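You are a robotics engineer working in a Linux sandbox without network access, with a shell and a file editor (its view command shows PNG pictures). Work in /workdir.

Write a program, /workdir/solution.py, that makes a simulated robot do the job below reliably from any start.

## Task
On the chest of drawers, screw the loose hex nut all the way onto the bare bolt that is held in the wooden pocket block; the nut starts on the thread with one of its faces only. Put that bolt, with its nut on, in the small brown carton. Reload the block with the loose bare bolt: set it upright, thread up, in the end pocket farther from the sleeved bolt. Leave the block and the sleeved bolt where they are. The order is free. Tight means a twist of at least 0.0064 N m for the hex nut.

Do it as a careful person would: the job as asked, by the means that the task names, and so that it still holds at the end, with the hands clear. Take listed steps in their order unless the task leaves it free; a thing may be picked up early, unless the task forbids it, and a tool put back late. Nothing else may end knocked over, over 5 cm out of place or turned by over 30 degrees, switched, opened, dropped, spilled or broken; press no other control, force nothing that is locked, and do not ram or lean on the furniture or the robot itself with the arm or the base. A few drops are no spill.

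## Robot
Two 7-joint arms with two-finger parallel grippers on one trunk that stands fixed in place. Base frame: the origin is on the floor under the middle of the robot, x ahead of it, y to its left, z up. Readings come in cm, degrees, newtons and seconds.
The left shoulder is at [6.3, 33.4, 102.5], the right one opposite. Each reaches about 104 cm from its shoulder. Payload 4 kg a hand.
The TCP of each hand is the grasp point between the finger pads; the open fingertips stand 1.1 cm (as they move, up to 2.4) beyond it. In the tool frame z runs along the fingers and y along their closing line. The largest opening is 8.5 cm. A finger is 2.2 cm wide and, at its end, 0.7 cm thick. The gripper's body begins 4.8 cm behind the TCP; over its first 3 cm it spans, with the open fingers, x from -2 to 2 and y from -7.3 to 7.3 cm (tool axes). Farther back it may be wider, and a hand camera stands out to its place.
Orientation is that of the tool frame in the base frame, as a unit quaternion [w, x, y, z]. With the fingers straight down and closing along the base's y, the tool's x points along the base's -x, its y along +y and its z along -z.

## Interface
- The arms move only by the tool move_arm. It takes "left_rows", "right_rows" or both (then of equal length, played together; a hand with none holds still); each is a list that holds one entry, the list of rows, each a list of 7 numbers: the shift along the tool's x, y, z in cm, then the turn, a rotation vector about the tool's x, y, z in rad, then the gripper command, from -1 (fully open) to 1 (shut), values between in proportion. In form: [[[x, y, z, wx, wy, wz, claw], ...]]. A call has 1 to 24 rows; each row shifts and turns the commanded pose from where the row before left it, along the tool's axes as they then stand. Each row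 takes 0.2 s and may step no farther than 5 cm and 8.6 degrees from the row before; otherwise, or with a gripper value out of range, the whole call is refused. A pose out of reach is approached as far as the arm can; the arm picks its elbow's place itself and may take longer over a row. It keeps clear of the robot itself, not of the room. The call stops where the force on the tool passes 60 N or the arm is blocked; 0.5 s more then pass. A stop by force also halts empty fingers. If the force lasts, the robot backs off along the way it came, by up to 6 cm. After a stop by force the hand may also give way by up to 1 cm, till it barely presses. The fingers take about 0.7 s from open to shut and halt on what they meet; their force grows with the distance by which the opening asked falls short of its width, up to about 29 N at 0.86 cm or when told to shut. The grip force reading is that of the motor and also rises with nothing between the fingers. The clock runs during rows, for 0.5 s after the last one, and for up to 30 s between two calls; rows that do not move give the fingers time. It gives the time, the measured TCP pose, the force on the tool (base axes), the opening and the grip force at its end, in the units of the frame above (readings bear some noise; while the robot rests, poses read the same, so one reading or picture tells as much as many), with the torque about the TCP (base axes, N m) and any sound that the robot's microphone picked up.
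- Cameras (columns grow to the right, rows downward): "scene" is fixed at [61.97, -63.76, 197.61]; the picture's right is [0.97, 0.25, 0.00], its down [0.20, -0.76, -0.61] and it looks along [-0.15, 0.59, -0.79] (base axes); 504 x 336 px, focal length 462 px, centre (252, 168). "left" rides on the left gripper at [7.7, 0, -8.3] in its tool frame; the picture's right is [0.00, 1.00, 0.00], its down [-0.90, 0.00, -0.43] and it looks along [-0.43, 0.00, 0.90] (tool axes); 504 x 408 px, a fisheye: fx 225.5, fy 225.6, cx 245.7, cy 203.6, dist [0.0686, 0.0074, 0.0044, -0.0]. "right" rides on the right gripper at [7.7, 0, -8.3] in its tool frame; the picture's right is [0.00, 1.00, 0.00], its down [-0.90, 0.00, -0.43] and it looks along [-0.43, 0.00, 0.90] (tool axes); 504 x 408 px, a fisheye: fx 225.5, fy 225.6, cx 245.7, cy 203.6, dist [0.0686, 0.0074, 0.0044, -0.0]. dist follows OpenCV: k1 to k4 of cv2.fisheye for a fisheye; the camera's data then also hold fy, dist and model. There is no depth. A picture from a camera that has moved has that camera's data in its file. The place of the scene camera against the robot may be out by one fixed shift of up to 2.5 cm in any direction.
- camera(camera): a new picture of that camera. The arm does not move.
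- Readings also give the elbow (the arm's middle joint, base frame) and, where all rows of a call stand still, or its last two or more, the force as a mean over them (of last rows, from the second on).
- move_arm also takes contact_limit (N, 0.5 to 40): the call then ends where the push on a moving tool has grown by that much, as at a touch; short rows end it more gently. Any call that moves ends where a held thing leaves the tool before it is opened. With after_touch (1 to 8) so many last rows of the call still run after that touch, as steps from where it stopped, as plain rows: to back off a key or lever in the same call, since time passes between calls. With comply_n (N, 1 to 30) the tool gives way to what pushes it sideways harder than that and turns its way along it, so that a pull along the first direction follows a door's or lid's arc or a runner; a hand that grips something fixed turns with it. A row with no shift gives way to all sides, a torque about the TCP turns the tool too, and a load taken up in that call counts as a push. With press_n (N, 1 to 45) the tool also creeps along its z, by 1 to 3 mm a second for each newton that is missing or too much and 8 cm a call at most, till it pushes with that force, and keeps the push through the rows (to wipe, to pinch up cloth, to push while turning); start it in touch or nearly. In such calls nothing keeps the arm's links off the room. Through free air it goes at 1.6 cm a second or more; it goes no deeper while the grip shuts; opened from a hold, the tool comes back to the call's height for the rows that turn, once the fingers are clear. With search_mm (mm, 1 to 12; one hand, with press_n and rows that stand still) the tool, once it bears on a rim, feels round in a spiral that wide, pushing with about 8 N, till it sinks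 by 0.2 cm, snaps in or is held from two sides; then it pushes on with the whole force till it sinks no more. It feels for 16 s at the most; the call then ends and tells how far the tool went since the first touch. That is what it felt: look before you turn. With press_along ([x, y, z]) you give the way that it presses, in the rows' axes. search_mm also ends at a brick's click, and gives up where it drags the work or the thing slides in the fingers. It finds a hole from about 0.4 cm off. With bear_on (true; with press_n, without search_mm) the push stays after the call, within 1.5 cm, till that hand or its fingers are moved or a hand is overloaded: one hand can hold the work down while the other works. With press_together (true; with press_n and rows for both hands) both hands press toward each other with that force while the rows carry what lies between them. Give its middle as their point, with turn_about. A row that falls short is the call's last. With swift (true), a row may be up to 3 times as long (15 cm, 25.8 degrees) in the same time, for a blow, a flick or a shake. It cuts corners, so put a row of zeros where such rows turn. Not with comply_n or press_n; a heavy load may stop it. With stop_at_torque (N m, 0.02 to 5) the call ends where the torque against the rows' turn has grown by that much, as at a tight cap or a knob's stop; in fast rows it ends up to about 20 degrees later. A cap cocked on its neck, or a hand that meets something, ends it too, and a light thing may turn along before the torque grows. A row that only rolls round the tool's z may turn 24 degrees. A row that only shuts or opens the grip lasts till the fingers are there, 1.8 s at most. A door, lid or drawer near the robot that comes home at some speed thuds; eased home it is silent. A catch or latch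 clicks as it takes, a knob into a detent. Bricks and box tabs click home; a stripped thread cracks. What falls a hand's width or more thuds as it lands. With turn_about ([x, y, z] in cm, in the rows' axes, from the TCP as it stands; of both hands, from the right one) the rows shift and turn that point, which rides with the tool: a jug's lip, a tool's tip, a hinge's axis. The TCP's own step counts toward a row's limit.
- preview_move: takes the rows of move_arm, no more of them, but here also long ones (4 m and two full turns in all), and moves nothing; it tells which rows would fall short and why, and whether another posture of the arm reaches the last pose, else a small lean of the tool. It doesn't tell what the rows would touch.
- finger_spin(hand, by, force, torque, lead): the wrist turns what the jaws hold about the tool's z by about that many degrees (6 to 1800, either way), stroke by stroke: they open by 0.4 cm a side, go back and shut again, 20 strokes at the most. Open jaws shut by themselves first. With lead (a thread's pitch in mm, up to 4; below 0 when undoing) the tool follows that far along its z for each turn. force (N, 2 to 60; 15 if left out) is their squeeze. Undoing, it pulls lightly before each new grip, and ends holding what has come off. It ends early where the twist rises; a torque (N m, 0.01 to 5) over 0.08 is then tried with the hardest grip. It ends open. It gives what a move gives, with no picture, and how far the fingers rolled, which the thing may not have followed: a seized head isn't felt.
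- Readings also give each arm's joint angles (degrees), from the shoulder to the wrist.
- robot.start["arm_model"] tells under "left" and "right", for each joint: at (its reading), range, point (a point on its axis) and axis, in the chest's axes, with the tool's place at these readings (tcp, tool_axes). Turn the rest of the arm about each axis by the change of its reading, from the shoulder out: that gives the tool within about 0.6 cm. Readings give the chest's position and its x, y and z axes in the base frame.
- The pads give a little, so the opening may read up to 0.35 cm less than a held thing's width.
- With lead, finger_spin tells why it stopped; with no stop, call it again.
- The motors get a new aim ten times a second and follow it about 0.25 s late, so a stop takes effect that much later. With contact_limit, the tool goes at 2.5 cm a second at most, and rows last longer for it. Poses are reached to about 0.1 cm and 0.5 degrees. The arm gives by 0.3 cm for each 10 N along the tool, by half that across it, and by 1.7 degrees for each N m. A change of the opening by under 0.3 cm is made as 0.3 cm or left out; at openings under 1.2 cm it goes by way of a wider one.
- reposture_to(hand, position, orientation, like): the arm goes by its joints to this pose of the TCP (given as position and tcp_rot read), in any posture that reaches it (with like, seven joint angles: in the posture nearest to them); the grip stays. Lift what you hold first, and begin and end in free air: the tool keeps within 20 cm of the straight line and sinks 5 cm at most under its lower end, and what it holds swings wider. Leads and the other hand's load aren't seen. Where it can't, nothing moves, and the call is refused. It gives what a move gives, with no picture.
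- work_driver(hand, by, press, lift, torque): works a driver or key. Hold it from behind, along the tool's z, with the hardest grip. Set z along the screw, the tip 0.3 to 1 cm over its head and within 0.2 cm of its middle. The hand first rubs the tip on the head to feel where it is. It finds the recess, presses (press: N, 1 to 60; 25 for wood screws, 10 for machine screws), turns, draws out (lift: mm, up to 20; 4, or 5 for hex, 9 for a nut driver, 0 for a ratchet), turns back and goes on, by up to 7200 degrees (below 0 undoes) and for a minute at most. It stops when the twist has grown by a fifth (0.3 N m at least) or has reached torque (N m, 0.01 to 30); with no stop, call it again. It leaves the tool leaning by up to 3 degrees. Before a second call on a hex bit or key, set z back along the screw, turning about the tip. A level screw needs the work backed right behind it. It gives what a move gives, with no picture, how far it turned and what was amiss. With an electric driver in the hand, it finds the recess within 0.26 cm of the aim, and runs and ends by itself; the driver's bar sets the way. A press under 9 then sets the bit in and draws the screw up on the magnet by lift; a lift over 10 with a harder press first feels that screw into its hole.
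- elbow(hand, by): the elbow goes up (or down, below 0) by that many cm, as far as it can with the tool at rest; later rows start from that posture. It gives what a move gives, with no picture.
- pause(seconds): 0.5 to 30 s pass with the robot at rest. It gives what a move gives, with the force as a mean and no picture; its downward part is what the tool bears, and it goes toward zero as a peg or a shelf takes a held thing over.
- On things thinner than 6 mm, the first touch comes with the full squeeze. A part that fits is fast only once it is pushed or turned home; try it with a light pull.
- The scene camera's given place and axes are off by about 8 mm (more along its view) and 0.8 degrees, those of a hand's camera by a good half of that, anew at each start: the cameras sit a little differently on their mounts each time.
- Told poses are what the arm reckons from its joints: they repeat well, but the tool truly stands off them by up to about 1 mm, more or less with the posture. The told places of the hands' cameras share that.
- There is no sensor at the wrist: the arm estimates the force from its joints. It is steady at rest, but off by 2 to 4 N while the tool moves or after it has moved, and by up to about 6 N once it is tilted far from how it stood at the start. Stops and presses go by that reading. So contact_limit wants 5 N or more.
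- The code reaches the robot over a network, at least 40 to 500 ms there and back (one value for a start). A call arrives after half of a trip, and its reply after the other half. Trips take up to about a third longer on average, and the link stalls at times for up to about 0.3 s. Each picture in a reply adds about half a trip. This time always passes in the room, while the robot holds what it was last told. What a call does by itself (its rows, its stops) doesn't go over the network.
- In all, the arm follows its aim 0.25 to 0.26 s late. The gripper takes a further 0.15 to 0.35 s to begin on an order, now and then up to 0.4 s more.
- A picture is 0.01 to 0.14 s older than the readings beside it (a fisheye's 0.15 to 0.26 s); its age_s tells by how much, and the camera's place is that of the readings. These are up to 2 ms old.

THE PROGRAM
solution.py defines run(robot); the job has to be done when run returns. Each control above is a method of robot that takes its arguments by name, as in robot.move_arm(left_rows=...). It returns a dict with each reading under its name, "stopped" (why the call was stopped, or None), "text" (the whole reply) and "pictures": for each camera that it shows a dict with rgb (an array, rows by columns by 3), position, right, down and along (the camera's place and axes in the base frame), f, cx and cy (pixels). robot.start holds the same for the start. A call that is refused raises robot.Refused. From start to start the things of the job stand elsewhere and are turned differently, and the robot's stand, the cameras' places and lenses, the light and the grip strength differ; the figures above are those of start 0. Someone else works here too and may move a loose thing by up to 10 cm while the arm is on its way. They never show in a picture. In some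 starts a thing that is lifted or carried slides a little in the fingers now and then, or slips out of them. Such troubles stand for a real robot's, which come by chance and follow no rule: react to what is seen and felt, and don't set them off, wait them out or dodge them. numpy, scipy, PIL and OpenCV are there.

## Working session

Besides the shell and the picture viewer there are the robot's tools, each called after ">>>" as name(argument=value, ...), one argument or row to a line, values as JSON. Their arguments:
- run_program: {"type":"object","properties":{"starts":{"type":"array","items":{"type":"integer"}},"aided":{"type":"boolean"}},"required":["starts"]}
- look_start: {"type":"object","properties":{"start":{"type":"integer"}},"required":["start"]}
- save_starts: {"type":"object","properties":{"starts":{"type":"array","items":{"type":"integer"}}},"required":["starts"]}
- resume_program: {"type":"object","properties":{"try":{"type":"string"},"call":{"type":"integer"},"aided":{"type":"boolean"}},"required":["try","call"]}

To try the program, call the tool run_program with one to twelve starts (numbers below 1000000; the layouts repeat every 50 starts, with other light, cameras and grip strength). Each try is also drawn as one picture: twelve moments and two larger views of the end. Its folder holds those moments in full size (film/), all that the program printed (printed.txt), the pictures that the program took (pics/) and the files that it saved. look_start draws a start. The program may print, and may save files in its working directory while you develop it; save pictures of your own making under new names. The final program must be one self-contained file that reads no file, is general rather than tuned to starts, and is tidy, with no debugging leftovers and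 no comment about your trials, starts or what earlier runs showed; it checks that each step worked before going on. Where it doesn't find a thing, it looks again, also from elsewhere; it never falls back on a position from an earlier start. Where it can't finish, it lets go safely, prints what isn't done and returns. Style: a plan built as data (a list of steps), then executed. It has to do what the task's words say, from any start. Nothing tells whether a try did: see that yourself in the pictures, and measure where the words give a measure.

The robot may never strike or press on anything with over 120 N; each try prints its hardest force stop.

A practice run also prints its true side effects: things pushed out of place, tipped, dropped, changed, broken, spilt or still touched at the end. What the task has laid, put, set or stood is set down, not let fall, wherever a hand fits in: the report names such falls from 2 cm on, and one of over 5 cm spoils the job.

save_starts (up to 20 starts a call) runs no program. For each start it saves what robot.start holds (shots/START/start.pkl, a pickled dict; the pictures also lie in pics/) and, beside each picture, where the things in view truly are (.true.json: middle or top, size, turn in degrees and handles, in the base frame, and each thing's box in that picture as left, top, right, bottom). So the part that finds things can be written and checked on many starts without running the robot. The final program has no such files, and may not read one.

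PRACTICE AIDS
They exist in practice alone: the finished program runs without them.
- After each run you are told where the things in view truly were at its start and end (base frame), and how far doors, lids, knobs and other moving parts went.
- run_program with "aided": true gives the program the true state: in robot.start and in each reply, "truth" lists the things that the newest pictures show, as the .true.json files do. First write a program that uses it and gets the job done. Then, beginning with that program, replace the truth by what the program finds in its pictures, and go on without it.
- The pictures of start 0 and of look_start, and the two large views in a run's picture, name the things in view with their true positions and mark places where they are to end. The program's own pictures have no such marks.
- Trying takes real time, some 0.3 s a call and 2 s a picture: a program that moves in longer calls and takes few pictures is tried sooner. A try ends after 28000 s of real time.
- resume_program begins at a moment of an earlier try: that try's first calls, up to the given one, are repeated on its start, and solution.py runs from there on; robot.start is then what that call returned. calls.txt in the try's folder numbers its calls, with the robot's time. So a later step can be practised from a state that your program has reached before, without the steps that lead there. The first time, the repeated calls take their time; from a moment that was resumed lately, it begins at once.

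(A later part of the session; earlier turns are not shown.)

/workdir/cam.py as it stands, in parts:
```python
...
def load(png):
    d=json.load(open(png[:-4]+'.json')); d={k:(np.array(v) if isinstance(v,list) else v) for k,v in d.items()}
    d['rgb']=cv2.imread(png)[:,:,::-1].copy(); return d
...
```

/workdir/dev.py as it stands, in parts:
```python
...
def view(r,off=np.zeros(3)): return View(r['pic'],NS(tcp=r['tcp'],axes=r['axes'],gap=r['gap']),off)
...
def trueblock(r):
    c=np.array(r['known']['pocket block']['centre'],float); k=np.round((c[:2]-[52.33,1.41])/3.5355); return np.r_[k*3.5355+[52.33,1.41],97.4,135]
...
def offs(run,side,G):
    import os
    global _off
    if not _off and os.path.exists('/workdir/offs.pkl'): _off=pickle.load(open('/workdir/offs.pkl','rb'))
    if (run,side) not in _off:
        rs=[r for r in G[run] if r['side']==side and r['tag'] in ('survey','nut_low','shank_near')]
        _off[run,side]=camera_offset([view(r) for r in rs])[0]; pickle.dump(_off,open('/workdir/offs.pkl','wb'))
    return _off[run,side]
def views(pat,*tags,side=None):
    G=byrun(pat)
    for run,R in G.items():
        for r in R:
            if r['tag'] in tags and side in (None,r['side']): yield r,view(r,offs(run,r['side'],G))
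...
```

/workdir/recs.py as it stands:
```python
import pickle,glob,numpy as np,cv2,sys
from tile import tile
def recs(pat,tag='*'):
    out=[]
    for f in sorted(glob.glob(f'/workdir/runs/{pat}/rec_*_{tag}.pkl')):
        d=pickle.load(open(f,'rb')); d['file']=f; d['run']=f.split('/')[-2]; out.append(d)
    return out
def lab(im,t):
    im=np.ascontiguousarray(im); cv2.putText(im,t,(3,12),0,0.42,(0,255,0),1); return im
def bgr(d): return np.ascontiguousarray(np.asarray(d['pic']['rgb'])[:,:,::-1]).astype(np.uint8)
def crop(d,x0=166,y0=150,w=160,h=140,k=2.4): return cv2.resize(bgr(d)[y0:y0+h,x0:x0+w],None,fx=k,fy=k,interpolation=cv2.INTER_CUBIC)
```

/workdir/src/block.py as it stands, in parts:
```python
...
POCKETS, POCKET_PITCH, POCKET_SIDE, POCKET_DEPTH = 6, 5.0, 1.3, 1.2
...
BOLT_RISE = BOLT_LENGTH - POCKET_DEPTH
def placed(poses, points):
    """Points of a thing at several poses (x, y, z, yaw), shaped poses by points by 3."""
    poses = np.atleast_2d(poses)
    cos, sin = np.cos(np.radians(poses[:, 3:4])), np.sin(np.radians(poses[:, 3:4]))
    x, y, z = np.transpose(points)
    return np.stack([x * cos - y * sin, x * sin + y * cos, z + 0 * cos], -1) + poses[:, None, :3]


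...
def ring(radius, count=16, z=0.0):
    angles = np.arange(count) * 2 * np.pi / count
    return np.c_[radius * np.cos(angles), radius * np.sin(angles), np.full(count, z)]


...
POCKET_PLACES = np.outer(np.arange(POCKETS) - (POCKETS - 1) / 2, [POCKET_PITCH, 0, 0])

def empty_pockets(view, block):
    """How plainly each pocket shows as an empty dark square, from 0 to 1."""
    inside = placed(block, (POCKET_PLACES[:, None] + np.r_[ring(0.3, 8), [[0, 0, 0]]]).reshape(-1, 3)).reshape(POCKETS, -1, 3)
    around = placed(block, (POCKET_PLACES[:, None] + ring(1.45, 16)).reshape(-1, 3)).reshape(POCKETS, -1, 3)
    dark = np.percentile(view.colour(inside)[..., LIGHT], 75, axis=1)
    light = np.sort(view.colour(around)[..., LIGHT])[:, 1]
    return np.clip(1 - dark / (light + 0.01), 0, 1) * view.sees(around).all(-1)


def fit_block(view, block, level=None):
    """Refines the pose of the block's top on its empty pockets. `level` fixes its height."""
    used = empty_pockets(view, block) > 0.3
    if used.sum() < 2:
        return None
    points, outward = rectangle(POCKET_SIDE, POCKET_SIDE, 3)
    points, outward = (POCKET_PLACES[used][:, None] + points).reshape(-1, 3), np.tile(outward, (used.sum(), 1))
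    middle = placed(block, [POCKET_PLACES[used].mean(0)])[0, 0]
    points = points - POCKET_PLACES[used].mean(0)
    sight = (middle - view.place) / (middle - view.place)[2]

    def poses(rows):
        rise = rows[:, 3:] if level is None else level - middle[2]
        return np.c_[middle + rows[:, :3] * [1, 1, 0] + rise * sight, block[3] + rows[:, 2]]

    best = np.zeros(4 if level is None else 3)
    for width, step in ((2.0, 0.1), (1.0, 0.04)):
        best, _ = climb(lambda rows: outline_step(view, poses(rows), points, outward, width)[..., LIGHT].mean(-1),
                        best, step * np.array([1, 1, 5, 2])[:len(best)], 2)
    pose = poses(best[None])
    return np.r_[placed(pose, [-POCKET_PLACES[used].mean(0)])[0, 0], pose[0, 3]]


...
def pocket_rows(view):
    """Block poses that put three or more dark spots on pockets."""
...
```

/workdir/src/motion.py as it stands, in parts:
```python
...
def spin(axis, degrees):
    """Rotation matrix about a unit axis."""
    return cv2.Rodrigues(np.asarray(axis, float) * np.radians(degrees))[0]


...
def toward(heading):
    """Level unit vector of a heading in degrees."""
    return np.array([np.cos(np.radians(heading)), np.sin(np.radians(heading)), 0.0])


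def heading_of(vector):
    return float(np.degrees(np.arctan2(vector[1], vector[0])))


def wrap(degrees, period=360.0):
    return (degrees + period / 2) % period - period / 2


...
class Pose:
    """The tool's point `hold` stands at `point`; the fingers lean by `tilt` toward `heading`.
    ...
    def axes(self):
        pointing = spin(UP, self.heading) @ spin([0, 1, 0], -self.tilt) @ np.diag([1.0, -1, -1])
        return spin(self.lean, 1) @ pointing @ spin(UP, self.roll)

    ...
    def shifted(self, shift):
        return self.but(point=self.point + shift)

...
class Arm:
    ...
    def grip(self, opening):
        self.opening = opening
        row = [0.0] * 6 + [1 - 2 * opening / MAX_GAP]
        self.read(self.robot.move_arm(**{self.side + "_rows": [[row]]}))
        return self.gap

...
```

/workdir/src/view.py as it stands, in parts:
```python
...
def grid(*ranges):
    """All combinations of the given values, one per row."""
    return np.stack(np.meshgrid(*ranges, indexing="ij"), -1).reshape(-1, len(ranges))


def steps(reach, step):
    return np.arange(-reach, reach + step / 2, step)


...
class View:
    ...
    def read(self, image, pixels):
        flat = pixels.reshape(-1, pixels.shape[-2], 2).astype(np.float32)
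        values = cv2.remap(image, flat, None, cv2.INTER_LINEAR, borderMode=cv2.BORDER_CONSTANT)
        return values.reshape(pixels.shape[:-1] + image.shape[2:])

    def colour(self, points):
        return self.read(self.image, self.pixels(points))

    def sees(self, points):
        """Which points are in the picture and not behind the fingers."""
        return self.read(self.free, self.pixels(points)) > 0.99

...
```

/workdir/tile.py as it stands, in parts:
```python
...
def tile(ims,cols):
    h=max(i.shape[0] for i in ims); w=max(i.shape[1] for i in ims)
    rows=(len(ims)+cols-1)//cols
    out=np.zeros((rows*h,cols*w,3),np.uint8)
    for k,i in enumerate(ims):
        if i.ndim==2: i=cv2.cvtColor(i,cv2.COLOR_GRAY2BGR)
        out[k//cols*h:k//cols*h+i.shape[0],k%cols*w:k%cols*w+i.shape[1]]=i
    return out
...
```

>>> run_program(
  starts=[103,110,111,119,126,137],
  aided=true,
)

```text
start 103: the program ran to its end; ended at 177 s after 135 calls; force stops 0; side effects: none; picture: runs/017_start103/film.png
truly, at the start (base frame, cm): cone bolt middle [71.8, -10.9, 99.4], turned 135.0 degrees; small carton middle [63.6, 24.7, 97.5], turned -15.0 degrees; cone bolt middle [66.0, -20.1, 95.5], turned -45.0 degrees; first pocket of the block top [71.8, -10.9, 96.2], turned 135.0 degrees; flat washer middle [61.2, -0.3, 102.1], turned -165.0 degrees; expansion sleeve middle [61.2, -0.3, 99.5], turned -165.0 degrees; pocket block middle [62.9, -2.1, 96.2], turned 135.0 degrees
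truly, at the end (base frame, cm): cone bolt middle [71.9, -11.0, 99.4], turned 138.0 degrees; small carton middle [63.6, 24.7, 97.5], turned -15.0 degrees; cone bolt middle [66.0, -20.1, 95.5], turned -45.0 degrees; first pocket of the block top [71.8, -11.0, 96.2], turned 135.0 degrees; hex nut middle [71.9, -11.0, 102.8], turned 151.0 degrees; pocket block middle [63.0, -2.1, 96.2], turned 135.0 degrees; flat washer middle [61.2, -0.4, 102.0], turned -165.0 degrees; expansion sleeve middle [61.2, -0.4, 99.5], turned -165.0 degrees; sleeved and washered bolt middle [61.2, -0.4, 99.4], turned -165.0 degrees; top chest drawer middle [74.8, -10.0, 81.0], slid to 0.0 (shut 0.0, open 34.3); desk fan speed dial middle [90.8, -24.9, 99.7], turned to 0.0 degrees (shut 0.0, open 120.0); desk fan cord middle [93.7, 0.6, 96.7]; desk fan middle [96.6, -20.9, 114.9], turned -55.0 degrees; desk fan vanes middle [93.2, -23.3, 121.5], turned to 0.0 degrees (shut 0.0, open 180.0); desk fan plug middle [91.1, 13.3, 109.0], turned -45.0 degrees; second chest drawer middle [74.7, -10.1, 60.4], slid to 0.0 (shut 0.0, open 34.3)
truly, parts that move: top chest drawer slides from 0 (shut) to 343 (open) mm: 0 at the start, 0 to 0 on the way, 0 at the end; desk fan speed dial turns from 0 (shut) to 120 (open) degrees: 0 at the start, 0 to 0 on the way, 0 at the end; desk fan vanes turns from 0 (shut) to 180 (open) degrees: 0 at the start, 0 to 0 on the way, 0 at the end; second chest drawer slides from 0 (shut) to 343 (open) mm: 0 at the start, 0 to 0 on the way, 0 at the end

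start 110: the program ran to its end; ended at 184 s after 128 calls; force stops 0; side effects: none; picture: runs/017_start110/film.png
truly, at the start (base frame, cm): cone bolt middle [57.6, -10.9, 99.4], turned 135.0 degrees; small carton middle [53.7, 19.0, 97.5], turned 13.0 degrees; cone bolt middle [51.9, -20.1, 95.5], turned -45.0 degrees; first pocket of the block top [57.6, -10.9, 96.2], turned 135.0 degrees; flat washer middle [47.0, -0.3, 102.1], turned -165.0 degrees; expansion sleeve middle [47.0, -0.3, 99.5], turned -165.0 degrees; pocket block middle [48.8, -2.1, 96.2], turned 135.0 degrees; hex nut middle [59.4, 1.4, 95.3], turned 45.0 degrees; desk fan plug middle [76.9, 13.3, 109.0], turned -45.0 degrees
truly, at the end (base frame, cm): cone bolt middle [57.5, -11.0, 99.4], turned 146.0 degrees; small carton middle [53.7, 19.0, 97.5], turned 13.0 degrees; cone bolt middle [51.9, -20.1, 95.5], turned -45.0 degrees; first pocket of the block top [57.6, -11.0, 96.2], turned 135.0 degrees; hex nut middle [57.5, -11.0, 102.8], turned 139.0 degrees; pocket block middle [48.8, -2.2, 96.2], turned 135.0 degrees; flat washer middle [47.0, -0.4, 102.0], turned -165.0 degrees; expansion sleeve middle [47.0, -0.4, 99.5], turned -165.0 degrees; top chest drawer middle [60.7, -10.0, 81.0], slid to 0.0 (shut 0.0, open 34.3); desk fan speed dial middle [76.7, -24.9, 99.7], turned to 0.0 degrees (shut 0.0, open 120.0); desk fan cord middle [79.6, 0.6, 96.7]; desk fan middle [82.4, -20.9, 114.9], turned -55.0 degrees; desk fan plug middle [76.9, 13.3, 109.0], turned -45.0 degrees; desk fan vanes middle [79.0, -23.3, 121.5], turned to 0.0 degrees (shut 0.0, open 180.0); second chest drawer middle [60.6, -10.1, 60.4], slid to 0.0 (shut 0.0, open 34.3)
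truly, parts that move: desk fan vanes turns from 0 (shut) to 180 (open) degrees: 0 at the start, 0 to 0 on the way, 0 at the end; desk fan speed dial turns from 0 (shut) to 120 (open) degrees: 0 at the start, 0 to 0 on the way, 0 at the end; top chest drawer slides from 0 (shut) to 343 (open) mm: 0 at the start, 0 to 0 on the way, 0 at the end; second chest drawer slides from 0 (shut) to 343 (open) mm: 0 at the start, 0 to 0 on the way, 0 at the end

start 111: the program ran to its end; ended at 235 s after 152 calls; force stops 0; side effects: none; picture: runs/017_start111/film.png
truly, at the start (base frame, cm): cone bolt middle [68.2, -14.5, 99.4], turned 135.0 degrees; small carton middle [55.1, 18.9, 97.5], turned 21.0 degrees; cone bolt middle [62.5, -23.6, 95.5], turned -45.0 degrees; first pocket of the block top [68.2, -14.5, 96.2], turned 135.0 degrees; expansion sleeve middle [57.6, -3.9, 99.5], turned -165.0 degrees; pocket block middle [59.4, -5.6, 96.2], turned 135.0 degrees
truly, at the end (base frame, cm): cone bolt middle [68.3, -14.5, 99.4], turned 147.0 degrees; small carton middle [55.1, 18.9, 97.5], turned 21.0 degrees; cone bolt middle [62.5, -23.6, 95.5], turned -45.0 degrees; first pocket of the block top [68.3, -14.5, 96.2], turned 135.0 degrees; hex nut middle [68.3, -14.5, 102.7], turned 89.0 degrees; pocket block middle [59.4, -5.7, 96.2], turned 135.0 degrees; top chest drawer middle [71.3, -13.6, 81.0], slid to 0.0 (shut 0.0, open 34.3); desk fan speed dial middle [87.3, -28.5, 99.7], turned to 0.0 degrees (shut 0.0, open 120.0); desk fan cord middle [90.2, -3.0, 96.7]; desk fan middle [93.0, -24.5, 114.9], turned -55.0 degrees; desk fan plug middle [87.5, 9.8, 109.0], turned -45.0 degrees; desk fan vanes middle [89.6, -26.8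, 121.5], turned to 0.0 degrees (shut 0.0, open 180.0); second chest drawer middle [71.2, -13.7, 60.4], slid to 0.0 (shut 0.0, open 34.3)
truly, parts that move: top chest drawer slides from 0 (shut) to 343 (open) mm: 0 at the start, 0 to 0 on the way, 0 at the end; desk fan speed dial turns from 0 (shut) to 120 (open) degrees: 0 at the start, 0 to 0 on the way, 0 at the end; desk fan vanes turns from 0 (shut) to 180 (open) degrees: 0 at the start, 0 to 0 on the way, 0 at the end; second chest drawer slides from 0 (shut) to 343 (open) mm: 0 at the start, 0 to 0 on the way, 0 at the end

start 119: the program ran to its end; ended at 171 s after 134 calls; force stops 0; side effects: none; picture: runs/017_start119/film.png
truly, at the start (base frame, cm): cone bolt middle [61.2, -14.5, 99.4], turned 135.0 degrees; small carton middle [65.5, 15.1, 97.5], turned 139.0 degrees; cone bolt middle [55.4, -23.6, 95.5], turned -45.0 degrees; first pocket of the block top [61.2, -14.5, 96.2], turned 135.0 degrees; flat washer middle [50.6, -3.9, 102.1], turned -165.0 degrees; expansion sleeve middle [50.6, -3.9, 99.5], turned -165.0 degrees; pocket block middle [52.3, -5.6, 96.2], turned 135.0 degrees; hex nut middle [62.9, -2.1, 95.3], turned 45.0 degrees; desk fan plug middle [80.5, 9.8, 109.0], turned -45.0 degrees
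truly, at the end (base frame, cm): cone bolt middle [61.3, -14.5, 99.4], turned 148.0 degrees; small carton middle [65.5, 15.1, 97.5], turned 139.0 degrees; cone bolt middle [55.4, -23.6, 95.5], turned -45.0 degrees; hex nut middle [61.3, -14.5, 102.8], turned 175.0 degrees; pocket block middle [52.4, -5.7, 96.2], turned 135.0 degrees; flat washer middle [50.6, -3.9, 102.0], turned -165.0 degrees; expansion sleeve middle [50.6, -3.9, 99.5], turned -165.0 degrees; sleeved and washered bolt middle [50.6, -3.9, 99.4], turned -165.0 degrees; top chest drawer middle [64.2, -13.6, 81.0], slid to 0.0 (shut 0.0, open 34.3); desk fan speed dial middle [80.2, -28.5, 99.7], turned to 0.0 degrees (shut 0.0, open 120.0); desk fan cord middle [83.1, -3.0, 96.7]; desk fan middle [86.0, -24.5, 114.9], turned -55.0 degrees; desk fan vanes middle [82.6, -26.8, 121.5], turned to 0.0 degrees (shut 0.0, open 180.0); desk fan plug middle [80.5, 9.8, 109.0], turned -45.0 degrees; second chest drawer middle [64.1, -13.7, 60.4], slid to 0.0 (shut 0.0, open 34.3)
truly, parts that move: desk fan vanes turns from 0 (shut) to 180 (open) degrees: 0 at the start, 0 to 0 on the way, 0 at the end; top chest drawer slides from 0 (shut) to 343 (open) mm: 0 at the start, 0 to 0 on the way, 0 at the end; desk fan speed dial turns from 0 (shut) to 120 (open) degrees: 0 at the start, 0 to 0 on the way, 0 at the end; second chest drawer slides from 0 (shut) to 343 (open) mm: 0 at the start, 0 to 0 on the way, 0 at the end

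start 126: the program ran to its end; ended at 237 s after 146 calls; force stops 0; side effects: none; picture: runs/017_start126/film.png
truly, at the start (base frame, cm): cone bolt middle [68.2, -14.5, 99.4], turned 135.0 degrees; small carton middle [60.4, 15.4, 97.5], turned 90.0 degrees; cone bolt middle [62.5, -23.6, 95.5], turned -45.0 degrees; first pocket of the block top [68.2, -14.5, 96.2], turned 135.0 degrees; flat washer middle [57.6, -3.9, 102.1], turned -165.0 degrees; expansion sleeve middle [57.6, -3.9, 99.5], turned -165.0 degrees; pocket block middle [59.4, -5.6, 96.2], turned 135.0 degrees; hex nut middle [70.0, -2.1, 95.3], turned 45.0 degrees
truly, at the end (base frame, cm): cone bolt middle [68.2, -14.7, 99.4], turned 142.0 degrees; small carton middle [60.4, 15.4, 97.5], turned 90.0 degrees; cone bolt middle [62.5, -23.6, 95.5], turned -45.0 degrees; first pocket of the block top [68.2, -14.6, 96.2], turned 135.0 degrees; hex nut middle [68.2, -14.7, 102.7], turned 117.0 degrees; pocket block middle [59.4, -5.8, 96.2], turned 135.0 degrees; flat washer middle [57.6, -4.0, 102.0], turned -165.0 degrees; expansion sleeve middle [57.6, -4.0, 99.5], turned -165.0 degrees; sleeved and washered bolt middle [57.6, -4.0, 99.4], turned -165.0 degrees; top chest drawer middle [71.3, -13.6, 81.0], slid to 0.0 (shut 0.0, open 34.3); desk fan speed dial middle [87.3, -28.5, 99.7], turned to 0.0 degrees (shut 0.0, open 120.0); desk fan cord middle [90.2, -3.0, 96.7]; desk fan middle [93.0, -24.5, 114.9], turned -55.0 degrees; desk fan vanes middle [89.6, -26.8, 121.5], turned to 0.0 degrees (shut 0.0, open 180.0); desk fan plug middle [87.5, 9.8, 109.0], turned -45.0 degrees; second chest drawer middle [71.2, -13.7, 60.4], slid to 0.0 (shut 0.0, open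 34.3)
truly, parts that move: top chest drawer slides from 0 (shut) to 343 (open) mm: 0 at the start, 0 to 0 on the way, 0 at the end; desk fan speed dial turns from 0 (shut) to 120 (open) degrees: 0 at the start, 0 to 0 on the way, 0 at the end; desk fan vanes turns from 0 (shut) to 180 (open) degrees: 0 at the start, 0 to 0 on the way, 0 at the end; second chest drawer slides from 0 (shut) to 343 (open) mm: 0 at the start, 0 to 0 on the way, 0 at the end

start 137: the program ran to its end; ended at 175 s after 135 calls; force stops 0; side effects: none; picture: runs/017_start137/film.png
truly, at the start (base frame, cm): cone bolt middle [64.7, -10.9, 99.4], turned 135.0 degrees; small carton middle [64.7, 16.6, 97.5], turned 72.0 degrees; cone bolt middle [59.0, -20.1, 95.5], turned -45.0 degrees; first pocket of the block top [64.7, -10.9, 96.2], turned 135.0 degrees; flat washer middle [54.1, -0.3, 102.1], turned -165.0 degrees; expansion sleeve middle [54.1, -0.3, 99.5], turned -165.0 degrees; pocket block middle [55.9, -2.1, 96.2], turned 135.0 degrees; hex nut middle [66.5, 1.4, 95.3], turned 45.0 degrees
truly, at the end (base frame, cm): cone bolt middle [64.8, -11.0, 99.4], turned 150.0 degrees; small carton middle [64.7, 16.6, 97.5], turned 72.0 degrees; cone bolt middle [59.0, -20.1, 95.5], turned -45.0 degrees; hex nut middle [64.8, -11.0, 102.8], turned -173.0 degrees; pocket block middle [55.9, -2.1, 96.2], turned 135.0 degrees; flat washer middle [54.1, -0.3, 102.0], turned -165.0 degrees; expansion sleeve middle [54.1, -0.3, 99.5], turned -165.0 degrees; sleeved and washered bolt middle [54.1, -0.3, 99.4], turned -165.0 degrees; top chest drawer middle [67.7, -10.0, 81.0], slid to 0.0 (shut 0.0, open 34.3); desk fan speed dial middle [83.8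, -24.9, 99.7], turned to 0.0 degrees (shut 0.0, open 120.0); desk fan cord middle [86.7, 0.6, 96.7]; desk fan middle [89.5, -20.9, 114.9], turned -55.0 degrees; desk fan vanes middle [86.1, -23.3, 121.5], turned to 0.0 degrees (shut 0.0, open 180.0); desk fan plug middle [84.0, 13.3, 109.0], turned -45.0 degrees
truly, parts that move: top chest drawer slides from 0 (shut) to 343 (open) mm: 0 at the start, 0 to 0 on the way, 0 at the end; desk fan speed dial turns from 0 (shut) to 120 (open) degrees: 0 at the start, 0 to 0 on the way, 0 at the end; desk fan vanes turns from 0 (shut) to 180 (open) degrees: 0 at the start, 0 to 0 on the way, 0 at the end
```

```bash
cd /workdir; for r in runs/017*; do echo $r; grep -v '\*' $r/log.txt | awk '{ if ($4=="STOP") printf "%s:S%s ", $2,$5; else printf "%s:ok ",$2 } END {print ""}'; done
```

```text
runs/017_start103
10:S0 10:S0 10:S0 10:S0 14:S0 18:S1 10:S-1 14:S0 18:S0 10:S0 14:ok 18:S0 10:S0 14:S0 18:S-1 10:S0 14:S-34 
runs/017_start110
10:S-53 10:S1 10:S0 10:S0 14:S0 18:S0 10:S0 14:S0 18:S0 10:S-5 14:S0 18:S0 10:S1 14:S0 18:S0 10:S0 14:ok 
runs/017_start111
10:S-22 10:ok 10:S-1 10:S0 14:S0 18:S0 10:ok 14:S-1 18:S0 10:S-1 14:S0 18:S0 10:S-119 14:ok 18:S0 10:S0 14:S-72 
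runs/017_start119
10:S0 10:S0 10:S-1 10:S0 14:S0 18:S-1 10:S0 14:ok 18:S-8 10:S0 14:S0 18:S0 10:S-1 14:S0 18:S-1 10:S0 14:S-1 
runs/017_start126
10:S0 10:S0 10:S0 10:S-120 14:S-15 18:S-86 10:ok 14:S0 18:S-1 10:S-24 14:S-119 18:S0 10:S0 14:S-5 18:S-60 10:S0 14:S0 
runs/017_start137
10:S0 10:S-21 10:S0 10:S0 14:S0 18:S0 10:S0 14:S0 18:S0 10:S-6 14:S-82 18:S0 10:S-1 14:S-13 18:S-1 10:S0 14:S0 
```

```bash
cd /workdir; cat > solution.py <<'E'
import sys,pickle
sys.path.insert(0,'/workdir')
from src.motion import *
def run(robot):
    sys.stdout=open('log.txt','w',buffering=1)
    if 'arm_model' not in robot.start: robot.start['arm_model']=pickle.load(open('/workdir/shots/4/start.pkl','rb'))['arm_model']
    a=Arm(robot,'right'); hold=np.array([0,0,1.4])
    a.pose=Pose(a.at(hold),heading_of(a.axes[:,2]),30,0,hold); a.grip(2.6)
    def truth():
        T={t['name']:t for t in robot.camera(camera='right')['truth'] if t['name']=='hex nut' or (t['name']=='cone bolt' and t['tilt']<45)}
        return (T['hex nut']['yaw']-T['cone bolt']['yaw'])%360,T['cone bolt']['yaw'],T['hex nut']['centre']
    c=np.array(truth()[2]); h=a.pose.heading
    P=Pose(np.r_[c[:2],a.at(hold)[2]+.3],h+120,0,0,hold); a.go(a.pose.but(heading=h+60),P,within=.06); print(a.joints,truth())
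    ex=lambda r:[l[:200] for l in r['text'].split('\n') if not l.startswith(('left','right_','chest','clock','right joints'))]
    def spin_(**o):
        r=robot.finger_spin(hand='right',**o); a.read(r); print('spin',o,ex(r),a.force,truth())
    for k in range(14):
        n=(8,14)[k%2]
        a.grip(2.6); a.go(P,within=.06); a.grip(0)
        a.read(robot.move_arm(right_rows=[[[0,0,0,0,0,0,1]]*8],press_n=n,bear_on=True))
        a.read(robot.move_arm(right_rows=[[[0,0,0,0,0,np.radians(6),1]]*20],press_n=n,stop_at_torque=.02))
        hd=heading_of(a.axes[:,0]); d=wrap(hd-P.heading); print(k,n,a.gap,'STOP' if a.reply['stopped'] else '',round(d),a.force[2],a.reply['right_moment'],truth())
        a.pose=P.but(heading=P.heading+d); P=P.but(heading=h+120+wrap(hd-h,60)).shifted(-.04*UP*(k<5))
    for o in (dict(by=120,torque=.01),dict(by=240,torque=.01,lead=1.25),dict(by=720,torque=.02,lead=1.25),dict(by=720,torque=.04,lead=1.25)):
        a.grip(2.6); a.pose=a.pose.but(heading=P.heading+wrap(heading_of(a.axes[:,0])-P.heading)); a.go(P.but(heading=h+60+wrap(heading_of(a.axes[:,0])-h,60)),within=.06); spin_(**o)
E
```

```text
(no output)
```

>>> resume_program(
  try="013_start4",
  call=69,
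  aided=true,
)

```text
start 4: the program crashed; ended at 368 s after 118 calls; force stops 0; side effects: none; picture: runs/018_start4/film.png
truly, at the start (base frame, cm): cone bolt middle [57.6, -11.0, 99.4], turned 135.0 degrees; small carton middle [50.3, 28.4, 97.5], turned 36.0 degrees; cone bolt middle [51.9, -20.1, 95.5], turned -45.0 degrees; first pocket of the block top [57.6, -11.0, 96.2], turned 135.0 degrees; flat washer middle [47.0, -0.4, 102.1], turned -165.0 degrees; expansion sleeve middle [47.0, -0.4, 99.5], turned -165.0 degrees; pocket block middle [48.8, -2.1, 96.2], turned 135.0 degrees; hex nut middle [59.4, 1.4, 95.3], turned 45.0 degrees; desk fan plug middle [76.9, 13.3, 109.0], turned -45.0 degrees
truly, at the end (base frame, cm): cone bolt middle [57.8, -10.8, 99.4], turned 90.0 degrees; small carton middle [50.3, 28.4, 97.5], turned 36.0 degrees; cone bolt middle [51.9, -20.1, 95.5], turned -45.0 degrees; first pocket of the block top [57.7, -10.8, 96.2], turned 135.0 degrees; hex nut middle [57.8, -10.8, 102.5], turned -141.0 degrees; pocket block middle [48.8, -2.0, 96.2], turned 135.0 degrees; flat washer middle [47.1, -0.3, 102.0], turned -165.0 degrees; expansion sleeve middle [47.1, -0.3, 99.5], turned -165.0 degrees; sleeved and washered bolt middle [47.1, -0.3, 99.4], turned -165.0 degrees; top chest drawer middle [60.7, -10.1, 81.0], slid to 0.0 (shut 0.0, open 34.3); desk fan speed dial middle [76.7, -25.0, 99.7], turned to 0.0 degrees (shut 0.0, open 120.0); desk fan cord middle [79.6, 0.6, 96.7]; desk fan middle [82.4, -20.9, 114.9], turned -55.0 degrees; desk fan vanes middle [79.0, -23.3, 121.5], turned to 0.0 degrees (shut 0.0, open 180.0); desk fan plug middle [76.9, 13.3, 109.0], turned -45.0 degrees
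truly, parts that move: top chest drawer slides from 0 (shut) to 343 (open) mm: 0 at the start, 0 to 0 on the way, 0 at the end; desk fan speed dial turns from 0 (shut) to 120 (open) degrees: 0 at the start, 0 to 0 on the way, 0 at the end; desk fan vanes turns from 0 (shut) to 180 (open) degrees: 0 at the start, 0 to 0 on the way, 0 at the end
Traceback (most recent call last):
  File "solution.py", line 25, in run
    a.grip(2.6); a.pose=a.pose.but(heading=P.heading+wrap(heading_of(a.axes[:,0])-P.heading)); a.go(P.but(heading=h+60+wrap(heading_of(a.axes[:,0])-h,60)),within=.06); spin_(**o)
                                                                                               ~~~~^^^^^^^^^^^^^^^^^^^^^^^^^^^^^^^^^^^^^^^^^^^^^^^^^^^^^^^^^^^^^^^^^^^
  File "/workdir/src/motion.py", line 157, in go
    raise Trouble(f"the {self.side} arm fell {error:.1f} cm short")
src.motion.Trouble: the right arm fell 0.6 cm short
```

```bash
cd /workdir; cat runs/018_start4/log.txt | cut -c1-420
```

```text
[  4.   43.2 -47.2  54.1  30.   93.2  34.4] (305.0, 128.0, [57.7, -10.9, 102.7])
0 8 1.36 STOP -2 -1.4 [-0.18, 0.06, -0.22] (303.0, 130.0, [57.7, -10.8, 102.7])
1 14 1.36 STOP -2 -1.8 [0.04, -0.05, -0.13] (299.0, 132.0, [57.7, -10.8, 102.7])
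2 8 1.36 STOP -3 -1.6 [-0.16, 0.24, -0.18] (295.0, 133.0, [57.8, -10.8, 102.7])
3 14 1.36 STOP -2 -1.1 [-0.28, 0.22, -0.01] (292.0, 134.0, [57.8, -10.8, 102.7])
4 8 1.36 STOP -3 -0.3 [-0.17, 0.36, -0.03] (289.0, 134.0, [57.7, -10.8, 102.7])
5 14 1.36 STOP -1 -0.9 [-0.1, 0.28, -0.11] (286.0, 136.0, [57.8, -10.8, 102.7])
6 8 1.36 STOP -7 -0.6 [0.09, 0.11, -0.07] (278.0, 137.0, [57.7, -10.8, 102.7])
7 14 1.36 STOP -3 -0.6 [-0.06, 0.15, 0.02] (274.0, 139.0, [57.8, -10.7, 102.7])
8 8 1.36  -120 7.9 [-0.02, 0.19, -0.03] (153.0, 139.0, [57.8, -10.9, 102.6])
9 14 1.36 STOP -10 0.0 [0.03, -0.12, -0.08] (141.0, 141.0, [57.8, -10.7, 102.6])
10 8 1.36 STOP -3 -0.7 [-0.13, 0.28, 0.05] (137.0, 143.0, [57.7, -10.8, 102.6])
11 14 1.36  -120 15.2 [0.07, 0.25, -0.14] (17.0, 143.0, [57.8, -10.8, 102.6])
12 8 1.36 STOP -59 -1.4 [0.01, 0.04, -0.15] (315.0, 145.0, [57.8, -10.8, 102.6])
13 14 1.36  -120 14.4 [-0.14, 0.25, -0.04] (196.0, 145.0, [57.8, -10.8, 102.5])
spin {'by': 120, 'torque': 0.01} ['fingers rolled: 120.0', 'strokes: 2'] [-0.1  0.1 -1.3] (129.0, 90.0, [57.8, -10.8, 102.5])
```

```bash
cd /workdir; tail -8 runs/018_start4/calls.txt; cat > solution.py <<'E'
import sys,pickle
sys.path.insert(0,'/workdir')
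from src.motion import *
def run(robot):
    sys.stdout=open('log.txt','w',buffering=1)
    if 'arm_model' not in robot.start: robot.start['arm_model']=pickle.load(open('/workdir/shots/4/start.pkl','rb'))['arm_model']
    a=Arm(robot,'right'); hold=np.array([0,0,1.4])
    def truth():
        T={t['name']:t for t in robot.camera(camera='right')['truth'] if t['name']=='hex nut' or (t['name']=='cone bolt' and t['tilt']<45)}
        return (T['hex nut']['yaw']-T['cone bolt']['yaw'])%360,T['cone bolt']['yaw'],T['hex nut']['centre'],T['hex nut']['yaw']
    ex=lambda r:[l[:260] for l in r['text'].split('\n') if not l.startswith(('left','right_','chest','clock','right joints'))]
    a.grip(2.6)
    for o in (dict(by=240,torque=.01,lead=1.25),dict(by=240,torque=.01,lead=4),dict(by=480,torque=.01,lead=4),dict(by=480,torque=.02,lead=4),dict(by=480,torque=.04,lead=4)):
        t=truth(); hd=heading_of(a.axes[:,0]); a.pose=Pose(a.at(hold),hd,0,0,hold)
        a.go(Pose(np.r_[t[2][:2],102.85],20+wrap(t[3]-20,60),0,0,hold),within=.1); z=a.tcp[2]
        r=robot.finger_spin(hand='right',force=29,**o); a.read(r); print('spin',o,ex(r),a.force,round(a.tcp[2]-z,2),truth())
        a.grip(2.6)
E
```

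```text
180 356.5 s finger_spin
181 356.9 s camera
182 358.3 s move_arm
183 363.1 s move_arm
184 364.3 s move_arm
185 365.3 s move_arm
186 366.4 s move_arm
187 367.4 s move_arm
```

>>> resume_program(
  try="018_start4",
  call=181,
  aided=true,
)

```text
start 4: the program ran to its end; ended at 547 s after 28 calls; force stops 0; side effects: none; picture: runs/019_start4/film.png
truly, at the start (base frame, cm): cone bolt middle [57.6, -11.0, 99.4], turned 135.0 degrees; small carton middle [50.3, 28.4, 97.5], turned 36.0 degrees; cone bolt middle [51.9, -20.1, 95.5], turned -45.0 degrees; first pocket of the block top [57.6, -11.0, 96.2], turned 135.0 degrees; flat washer middle [47.0, -0.4, 102.1], turned -165.0 degrees; expansion sleeve middle [47.0, -0.4, 99.5], turned -165.0 degrees; pocket block middle [48.8, -2.1, 96.2], turned 135.0 degrees; hex nut middle [59.4, 1.4, 95.3], turned 45.0 degrees; desk fan plug middle [76.9, 13.3, 109.0], turned -45.0 degrees
truly, at the end (base frame, cm): cone bolt middle [57.6, -10.8, 99.4], turned 106.0 degrees; small carton middle [50.3, 28.4, 97.5], turned 36.0 degrees; cone bolt middle [51.9, -20.1, 95.5], turned -45.0 degrees; first pocket of the block top [57.6, -10.8, 96.2], turned 135.0 degrees; hex nut middle [57.6, -10.8, 102.5], turned -171.0 degrees; pocket block middle [48.8, -2.0, 96.2], turned 135.0 degrees; flat washer middle [47.0, -0.2, 102.0], turned -173.0 degrees; expansion sleeve middle [47.0, -0.2, 99.5], turned -173.0 degrees; sleeved and washered bolt middle [47.0, -0.3, 99.4], turned -165.0 degrees; top chest drawer middle [60.7, -10.1, 81.0], slid to 0.0 (shut 0.0, open 34.3); desk fan speed dial middle [76.7, -25.0, 99.7], turned to 0.0 degrees (shut 0.0, open 120.0); desk fan cord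 middle [79.6, 0.6, 96.7]; desk fan middle [82.4, -20.9, 114.9], turned -55.0 degrees; desk fan vanes middle [79.0, -23.3, 121.5], turned to 0.0 degrees (shut 0.0, open 180.0); desk fan plug middle [76.9, 13.3, 109.0], turned -45.0 degrees
truly, parts that move: top chest drawer slides from 0 (shut) to 343 (open) mm: 0 at the start, 0 to 0 on the way, 0 at the end; desk fan speed dial turns from 0 (shut) to 120 (open) degrees: 0 at the start, 0 to 0 on the way, 0 at the end; desk fan vanes turns from 0 (shut) to 180 (open) degrees: 0 at the start, 0 to 0 on the way, 0 at the end
```

```bash
cd /workdir; cat runs/019_start4/log.txt | cut -c1-520
```

```text
spin {'by': 240, 'torque': 0.01, 'lead': 1.25} ['fingers rolled: 240.0', 'strokes: 4'] [-0.8 -0.2 -0.5] -0.09 (96.0, -126.0, [57.7, -10.8, 102.5], -30.0)
spin {'by': 240, 'torque': 0.01, 'lead': 4} ['fingers rolled: 114.0', 'strokes: 3', 'stopped: the twist at the wrist rose to the torque asked for'] [ 0.7  0.1 -0.6] -0.01 (94.0, 111.0, [57.7, -10.7, 102.5], -155.0)
spin {'by': 480, 'torque': 0.01, 'lead': 4} ['fingers rolled: 121.0', 'strokes: 4', 'stopped: the twist at the wrist rose to the torque asked for'] [ 0.9 -1.2  0.1] 0.0 (86.0, -17.0, [57.6, -10.8, 102.5], 69.0)
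spin {'by': 480, 'torque': 0.02, 'lead': 4} ['fingers rolled: 480.0', 'strokes: 4'] [ 0.9 -0.6 -1.2] -0.05 (83.0, -134.0, [57.7, -10.9, 102.5], -51.0)
spin {'by': 480, 'torque': 0.04, 'lead': 4} ['fingers rolled: 480.0', 'strokes: 4'] [ 1.5  0.5 -1.2] 0.14 (83.0, 106.0, [57.6, -10.8, 102.5], -171.0)
```

```bash
cd /workdir; cp aid3.py solution.py; cat > t4.py <<'E'
from dev import *
from src.block import *
def around(block,z,radius,count=12): return placed(block,(POCKET_PLACES[:,None]+ring(radius,count,z)).reshape(-1,3)).reshape(POCKETS,-1,3)
def pinkness(v,block):
    return v.colour(around(block,BOLT_RISE-.5,.25))[...,PINK].max(-1)-np.median(v.colour(around(block,BOLT_RISE-.5,2.))[...,PINK],axis=-1)
def warm(v,block):
    return v.colour(around(block,2.,.15))[...,WARM].mean(-1)-np.median(v.colour(around(block,2.,2.))[...,WARM],axis=-1)
D=collections.defaultdict(list)
for r,v in views('01[3457]*','survey','overview','survey3'):
    B=trueblock(r); f=fit_block(v,max((B+[x,y,0,0] for x in steps(.6,.2) for y in steps(.6,.2)),key=lambda b:empty_pockets(v,b).sum()))
    if f is None: print('nofit',r['run'],r['tag']); continue
    D[r['side'],r['tag']].append([pinkness(v,f),warm(v,f),empty_pockets(v,f)])
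np.set_printoptions(precision=2,suppress=True,linewidth=200)
for k,d in D.items():
    d=np.array(d); print(k,len(d))
    for i,n in enumerate(('pink','warm','empty')): print('  ',n,d[:,i].min(0),d[:,i].max(0))
ims=[lab(bgr(r),r['run']) for r in recs('017*','overview')[:2]]+[lab(bgr(r),r['run']) for r in recs('017*','bolt_level')[:2]]
cv2.imwrite('v/a.png',tile(ims,2))
E
sed -i "s/('survey','nut_low','shank_near')\]/('survey','nut_low','shank_near','nut_hover')][:2]/" dev.py; python t4.py
```

```text
('left', 'survey') 23
   pink [ 0.05 -0.03 -0.02  0.07 -0.01 -0.02] [0.12 0.02 0.01 0.12 0.02 0.02]
   warm [-0.46 -0.02 -0.08  0.09 -0.06 -0.02] [-0.07  0.05  0.01  0.22 -0.02  0.01]
   empty [0.   0.06 0.   0.05 0.46 0.5 ] [0.4  0.65 0.66 0.26 0.77 0.76]
('right', 'survey') 29
   pink [ 0.1  -0.01 -0.01  0.1   0.   -0.  ] [0.21 0.01 0.02 0.16 0.02 0.02]
   warm [-0.62 -0.02  0.02  0.13 -0.01 -0.  ] [-0.27  0.02  0.06  0.23  0.02  0.04]
   empty [0.17 0.5  0.51 0.13 0.55 0.48] [0.37 0.68 0.68 0.25 0.72 0.67]
('right', 'survey3') 17
   pink [-0.02 -0.01 -0.    0.1  -0.   -0.01] [0.02 0.03 0.01 0.17 0.02 0.02]
   warm [-0.01 -0.01  0.01  0.11 -0.02 -0.01] [0.05 0.03 0.05 0.22 0.03 0.04]
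   empty [0.5  0.52 0.45 0.12 0.54 0.51] [0.61 0.67 0.7  0.27 0.75 0.69]
('right', 'overview') 6
   pink [ 0.06 -0.   -0.02  0.21 -0.   -0.01] [0.13 0.02 0.   0.26 0.01 0.02]
   warm [-0.22 -0.   -0.01  0.03  0.04 -0.12] [0.02 0.06 0.04 0.14 0.08 0.04]
   empty [0.   0.   0.76 0.31 0.   0.  ] [0.   0.   0.84 0.36 0.   0.  ]
```

View /workdir/v/a.png

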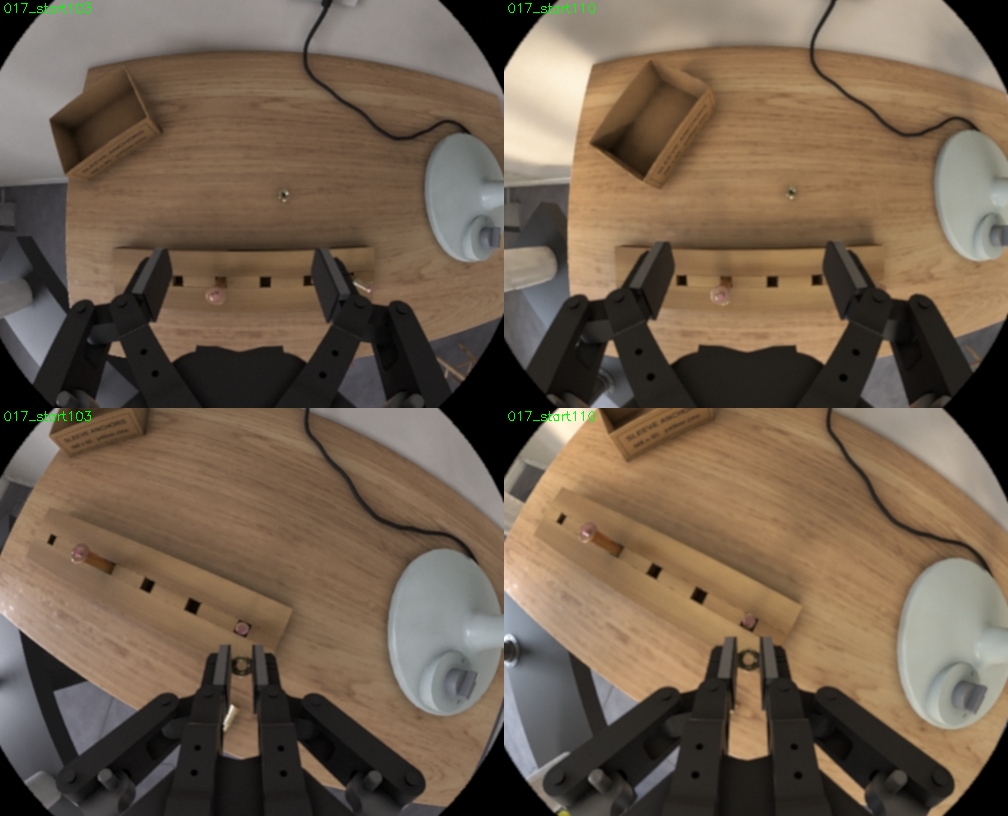

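```bash
cd /workdir; python - <<'E'
s=open('src/block.py').read()
old=s[s.index('def empty_pockets'):s.index('def fit_block')]
new='''def round_pockets(block, radius, z=0.0):
    """A ring of points round each pocket's axis, at height z over the block."""
    return placed(block, (POCKET_PLACES[:, None] + ring(radius, 16, z)).reshape(-1, 3)).reshape(POCKETS, -1, 3)


def empty_pockets(view, block):
    """How plainly each pocket shows as an empty dark square; about 1 or more where it does."""
    dark = np.percentile(view.colour(round_pockets(block, 0.3))[..., LIGHT], 75, axis=1)
    light = np.sort(view.colour(round_pockets(block, 1.45))[..., LIGHT])[:, 1]
    return np.clip(1 - dark / (light + 0.01), 0, 1) / 0.45 * view.sees(round_pockets(block, 1.45)).all(-1)


def standing_bolts(view, block):
    """How plainly a pink thread stands over each pocket; about 1 or more where one does."""
    thread, around = (view.colour(round_pockets(block, radius, BOLT_RISE - 0.5))[..., PINK] for radius in (0.25, 2.0))
    return (thread.max(-1) - np.median(around, axis=-1)) / 0.08


def sleeves(view, block):
    """How much warmer than its background the shank over each pocket is: a sleeve is, a bare shank is not."""
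    shank, around = (view.colour(round_pockets(block, radius, 2.0))[..., WARM] for radius in (0.15, 2.0))
    return shank.mean(-1) - np.median(around, axis=-1)


'''
s=s.replace(old,new).replace('empty_pockets(view, block) > 0.3\n','empty_pockets(view, block) > 0.9\n')
s+='''

def find_block(view):
    """The pose of the block's top, if each of its pockets shows either empty or with a bolt."""
    def evidence(block):
        return np.maximum(empty_pockets(view, block), standing_bolts(view, block)).clip(0, 1)

    rows = pocket_rows(view)
    block = fit_block(view, max(rows, key=lambda row: evidence(row).sum())) if rows else None
    return block if block is not None and evidence(block).min() > 0.7 else None


def track_block(view, block):
    """Finds the block again near its known pose and at its known height."""
    near = block + grid(steps(1.2, 0.3), steps(1.2, 0.3), [0], [0])
    return fit_block(view, max(near, key=lambda pose: empty_pockets(view, pose).sum()), block[2])
'''
open('src/block.py','w').write(s)
E
cat > src/nut.py <<'E'
from src.block import *

NUT_FLATS, NUT_HEIGHT, NUT_HOLE = 1.36, 0.65, 0.68


class Map:
    """A picture redrawn from above onto a level plane, round the point below the camera."""

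    def __init__(self, view, level, cell, reach=30.0):
        across = steps(reach, cell)
        self.cell = cell
        self.points = grid(view.place[0] + across, view.place[1] + across, [level]).reshape(len(across), -1, 3)
        pixels = view.pixels(self.points)
        self.image, self.seen = view.read(view.image, pixels), (view.read(view.free, pixels) > 0.99).astype(np.uint8)

    def ring(self, inner, outer):
        distance = np.hypot(*np.meshgrid(*[steps(np.ceil(outer / self.cell) * self.cell, self.cell)] * 2))
        return ((distance >= inner) & (distance <= outer)).astype(np.uint8)

    def mean(self, inner, outer):
        kernel = self.ring(inner, outer)
        return cv2.filter2D(self.image, -1, kernel / kernel.sum())


def nut_scores(view, level):
    """Rates each place of a level as a nut's: a greenish disc with a dark middle on an even ground."""
    plane = Map(view, level + NUT_HEIGHT, 0.12)
    hole, face, disc = plane.mean(0, 0.2), plane.mean(0.45, 0.7), plane.mean(0, 0.7)
    around, ground = plane.ring(1.45, 1.6), plane.mean(0, 0.4)
    lowest, highest = cv2.erode(ground, around), cv2.dilate(ground, around)
    green = cv2.erode(disc, around)[..., PINK] - disc[..., PINK]
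    dark = 1 - hole[..., LIGHT] / (face[..., LIGHT] + 0.05)
    even = lowest[..., LIGHT] / (highest[..., LIGHT] + 0.05)
    return plane,green,dark,even,face[...,LIGHT]/(highest[...,LIGHT]+.05),cv2.erode(plane.seen, plane.ring(0,0.9))
E
cat > t5.py <<'E'
from dev import *
from src.nut import *
np.set_printoptions(precision=3,suppress=True,linewidth=200)
n=0
for r,v in views('01[3457]*','survey','survey3',side='right'):
    f=find_block(v); B=trueblock(r)
    if f is None or np.abs(f-B)[:3].max()>.8: print('BLOCK',r['run'],r['tag'],f)
T=collections.defaultdict(list); F=[]
for r,v in views('01[3457]*','overview','nut_high','nut_low','nut_hover','bolt_back','loose_high','carton_check','survey'):
    B=trueblock(r); n=B[:3]-5*toward(135)+10*toward(45); n[2]=95.65
    pl,g,d,e,fa,seen=nut_scores(v,95)
    S=np.minimum(np.minimum(g/.02,d/.25),np.minimum((e-.3)/.3,(fa-.3)/.3))*seen
    near=np.linalg.norm(pl.points-n,axis=-1)<.8
    if r['tag'] in ('overview','nut_high','nut_low','nut_hover'):
        i=np.unravel_index(np.argmax(np.where(near,S,-9)),S.shape); T[r['tag']].append([S[i],g[i],d[i],e[i],fa[i],*(pl.points[i]-n)[:2]])
    i=np.unravel_index(np.argmax(np.where(~near,S,-9)),S.shape); F.append((round(float(S[i]),2),r['run'],r['tag'],np.array([g[i],d[i],e[i],fa[i]]),(spin(UP,-135)@(pl.points[i]-B[:3]))[:2].round(1)))
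for k,t in T.items(): t=np.array(t); print(k,len(t),'\n',t.min(0),'\n',t.max(0))
for f in sorted(F,key=lambda f:-f[0])[:12]: print(f)
E
python t5.py
```

```text
nut_high 21 
 [ 1.058  0.021  0.33   0.831  0.671 -0.026  0.117] 
 [1.776 0.037 0.626 0.888 0.844 0.334 0.468]
nut_low 21 
 [ 0.63   0.016  0.577  0.489  0.676 -0.088 -0.072] 
 [0.889 0.035 0.892 0.567 0.858 0.138 0.337]
overview 6 
 [ 1.143  0.023  0.393  0.823  0.804 -0.058  0.21 ] 
 [1.836 0.038 0.625 0.867 0.967 0.201 0.373]
nut_hover 30 
 [ 1.106  0.022  0.443  0.686  0.679 -0.096  0.058] 
 [1.693 0.042 0.811 0.828 0.915 0.206 0.358]
(0.96, '015_start84', 'carton_check', array([0.025, 0.296, 0.589, 0.82 ], dtype=float32), array([-14.2,   7.3]))
(0.88, '014_start21', 'survey', array([0.019, 0.22 , 0.862, 0.754], dtype=float32), array([-4.3, -9.5]))
(0.86, '015_start69', 'survey', array([0.017, 0.363, 0.844, 0.671], dtype=float32), array([33.4, 28.7]))
(0.85, '014_start30', 'carton_check', array([0.021, 0.213, 0.559, 0.876], dtype=float32), array([  5.2, -19.6]))
(0.85, '017_start110', 'nut_hover', array([0.018, 0.424, 0.648, 0.556], dtype=float32), array([14.7,  0.5]))
(0.83, '014_start15', 'carton_check', array([0.018, 0.207, 0.618, 0.966], dtype=float32), array([ 17.8, -12.9]))
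(0.82, '013_start4', 'nut_high', array([0.017, 0.295, 0.553, 0.547], dtype=float32), array([-12.9,   0.9]))
(0.82, '017_start110', 'nut_hover', array([0.017, 0.483, 0.703, 0.547], dtype=float32), array([14.7,  0.6]))
(0.8, '017_start111', 'nut_hover', array([0.017, 0.514, 0.592, 0.539], dtype=float32), array([15.1,  0.9]))
(0.8, '017_start111', 'nut_hover', array([0.016, 0.525, 0.607, 0.54 ], dtype=float32), array([15.1,  0.8]))
(0.79, '015_start84', 'nut_high', array([0.017, 0.42 , 0.538, 0.555], dtype=float32), array([-12.9,   0.9]))
(0.79, '017_start111', 'nut_hover', array([0.016, 0.69 , 0.653, 0.542], dtype=float32), array([14.3,  1.5]))
```

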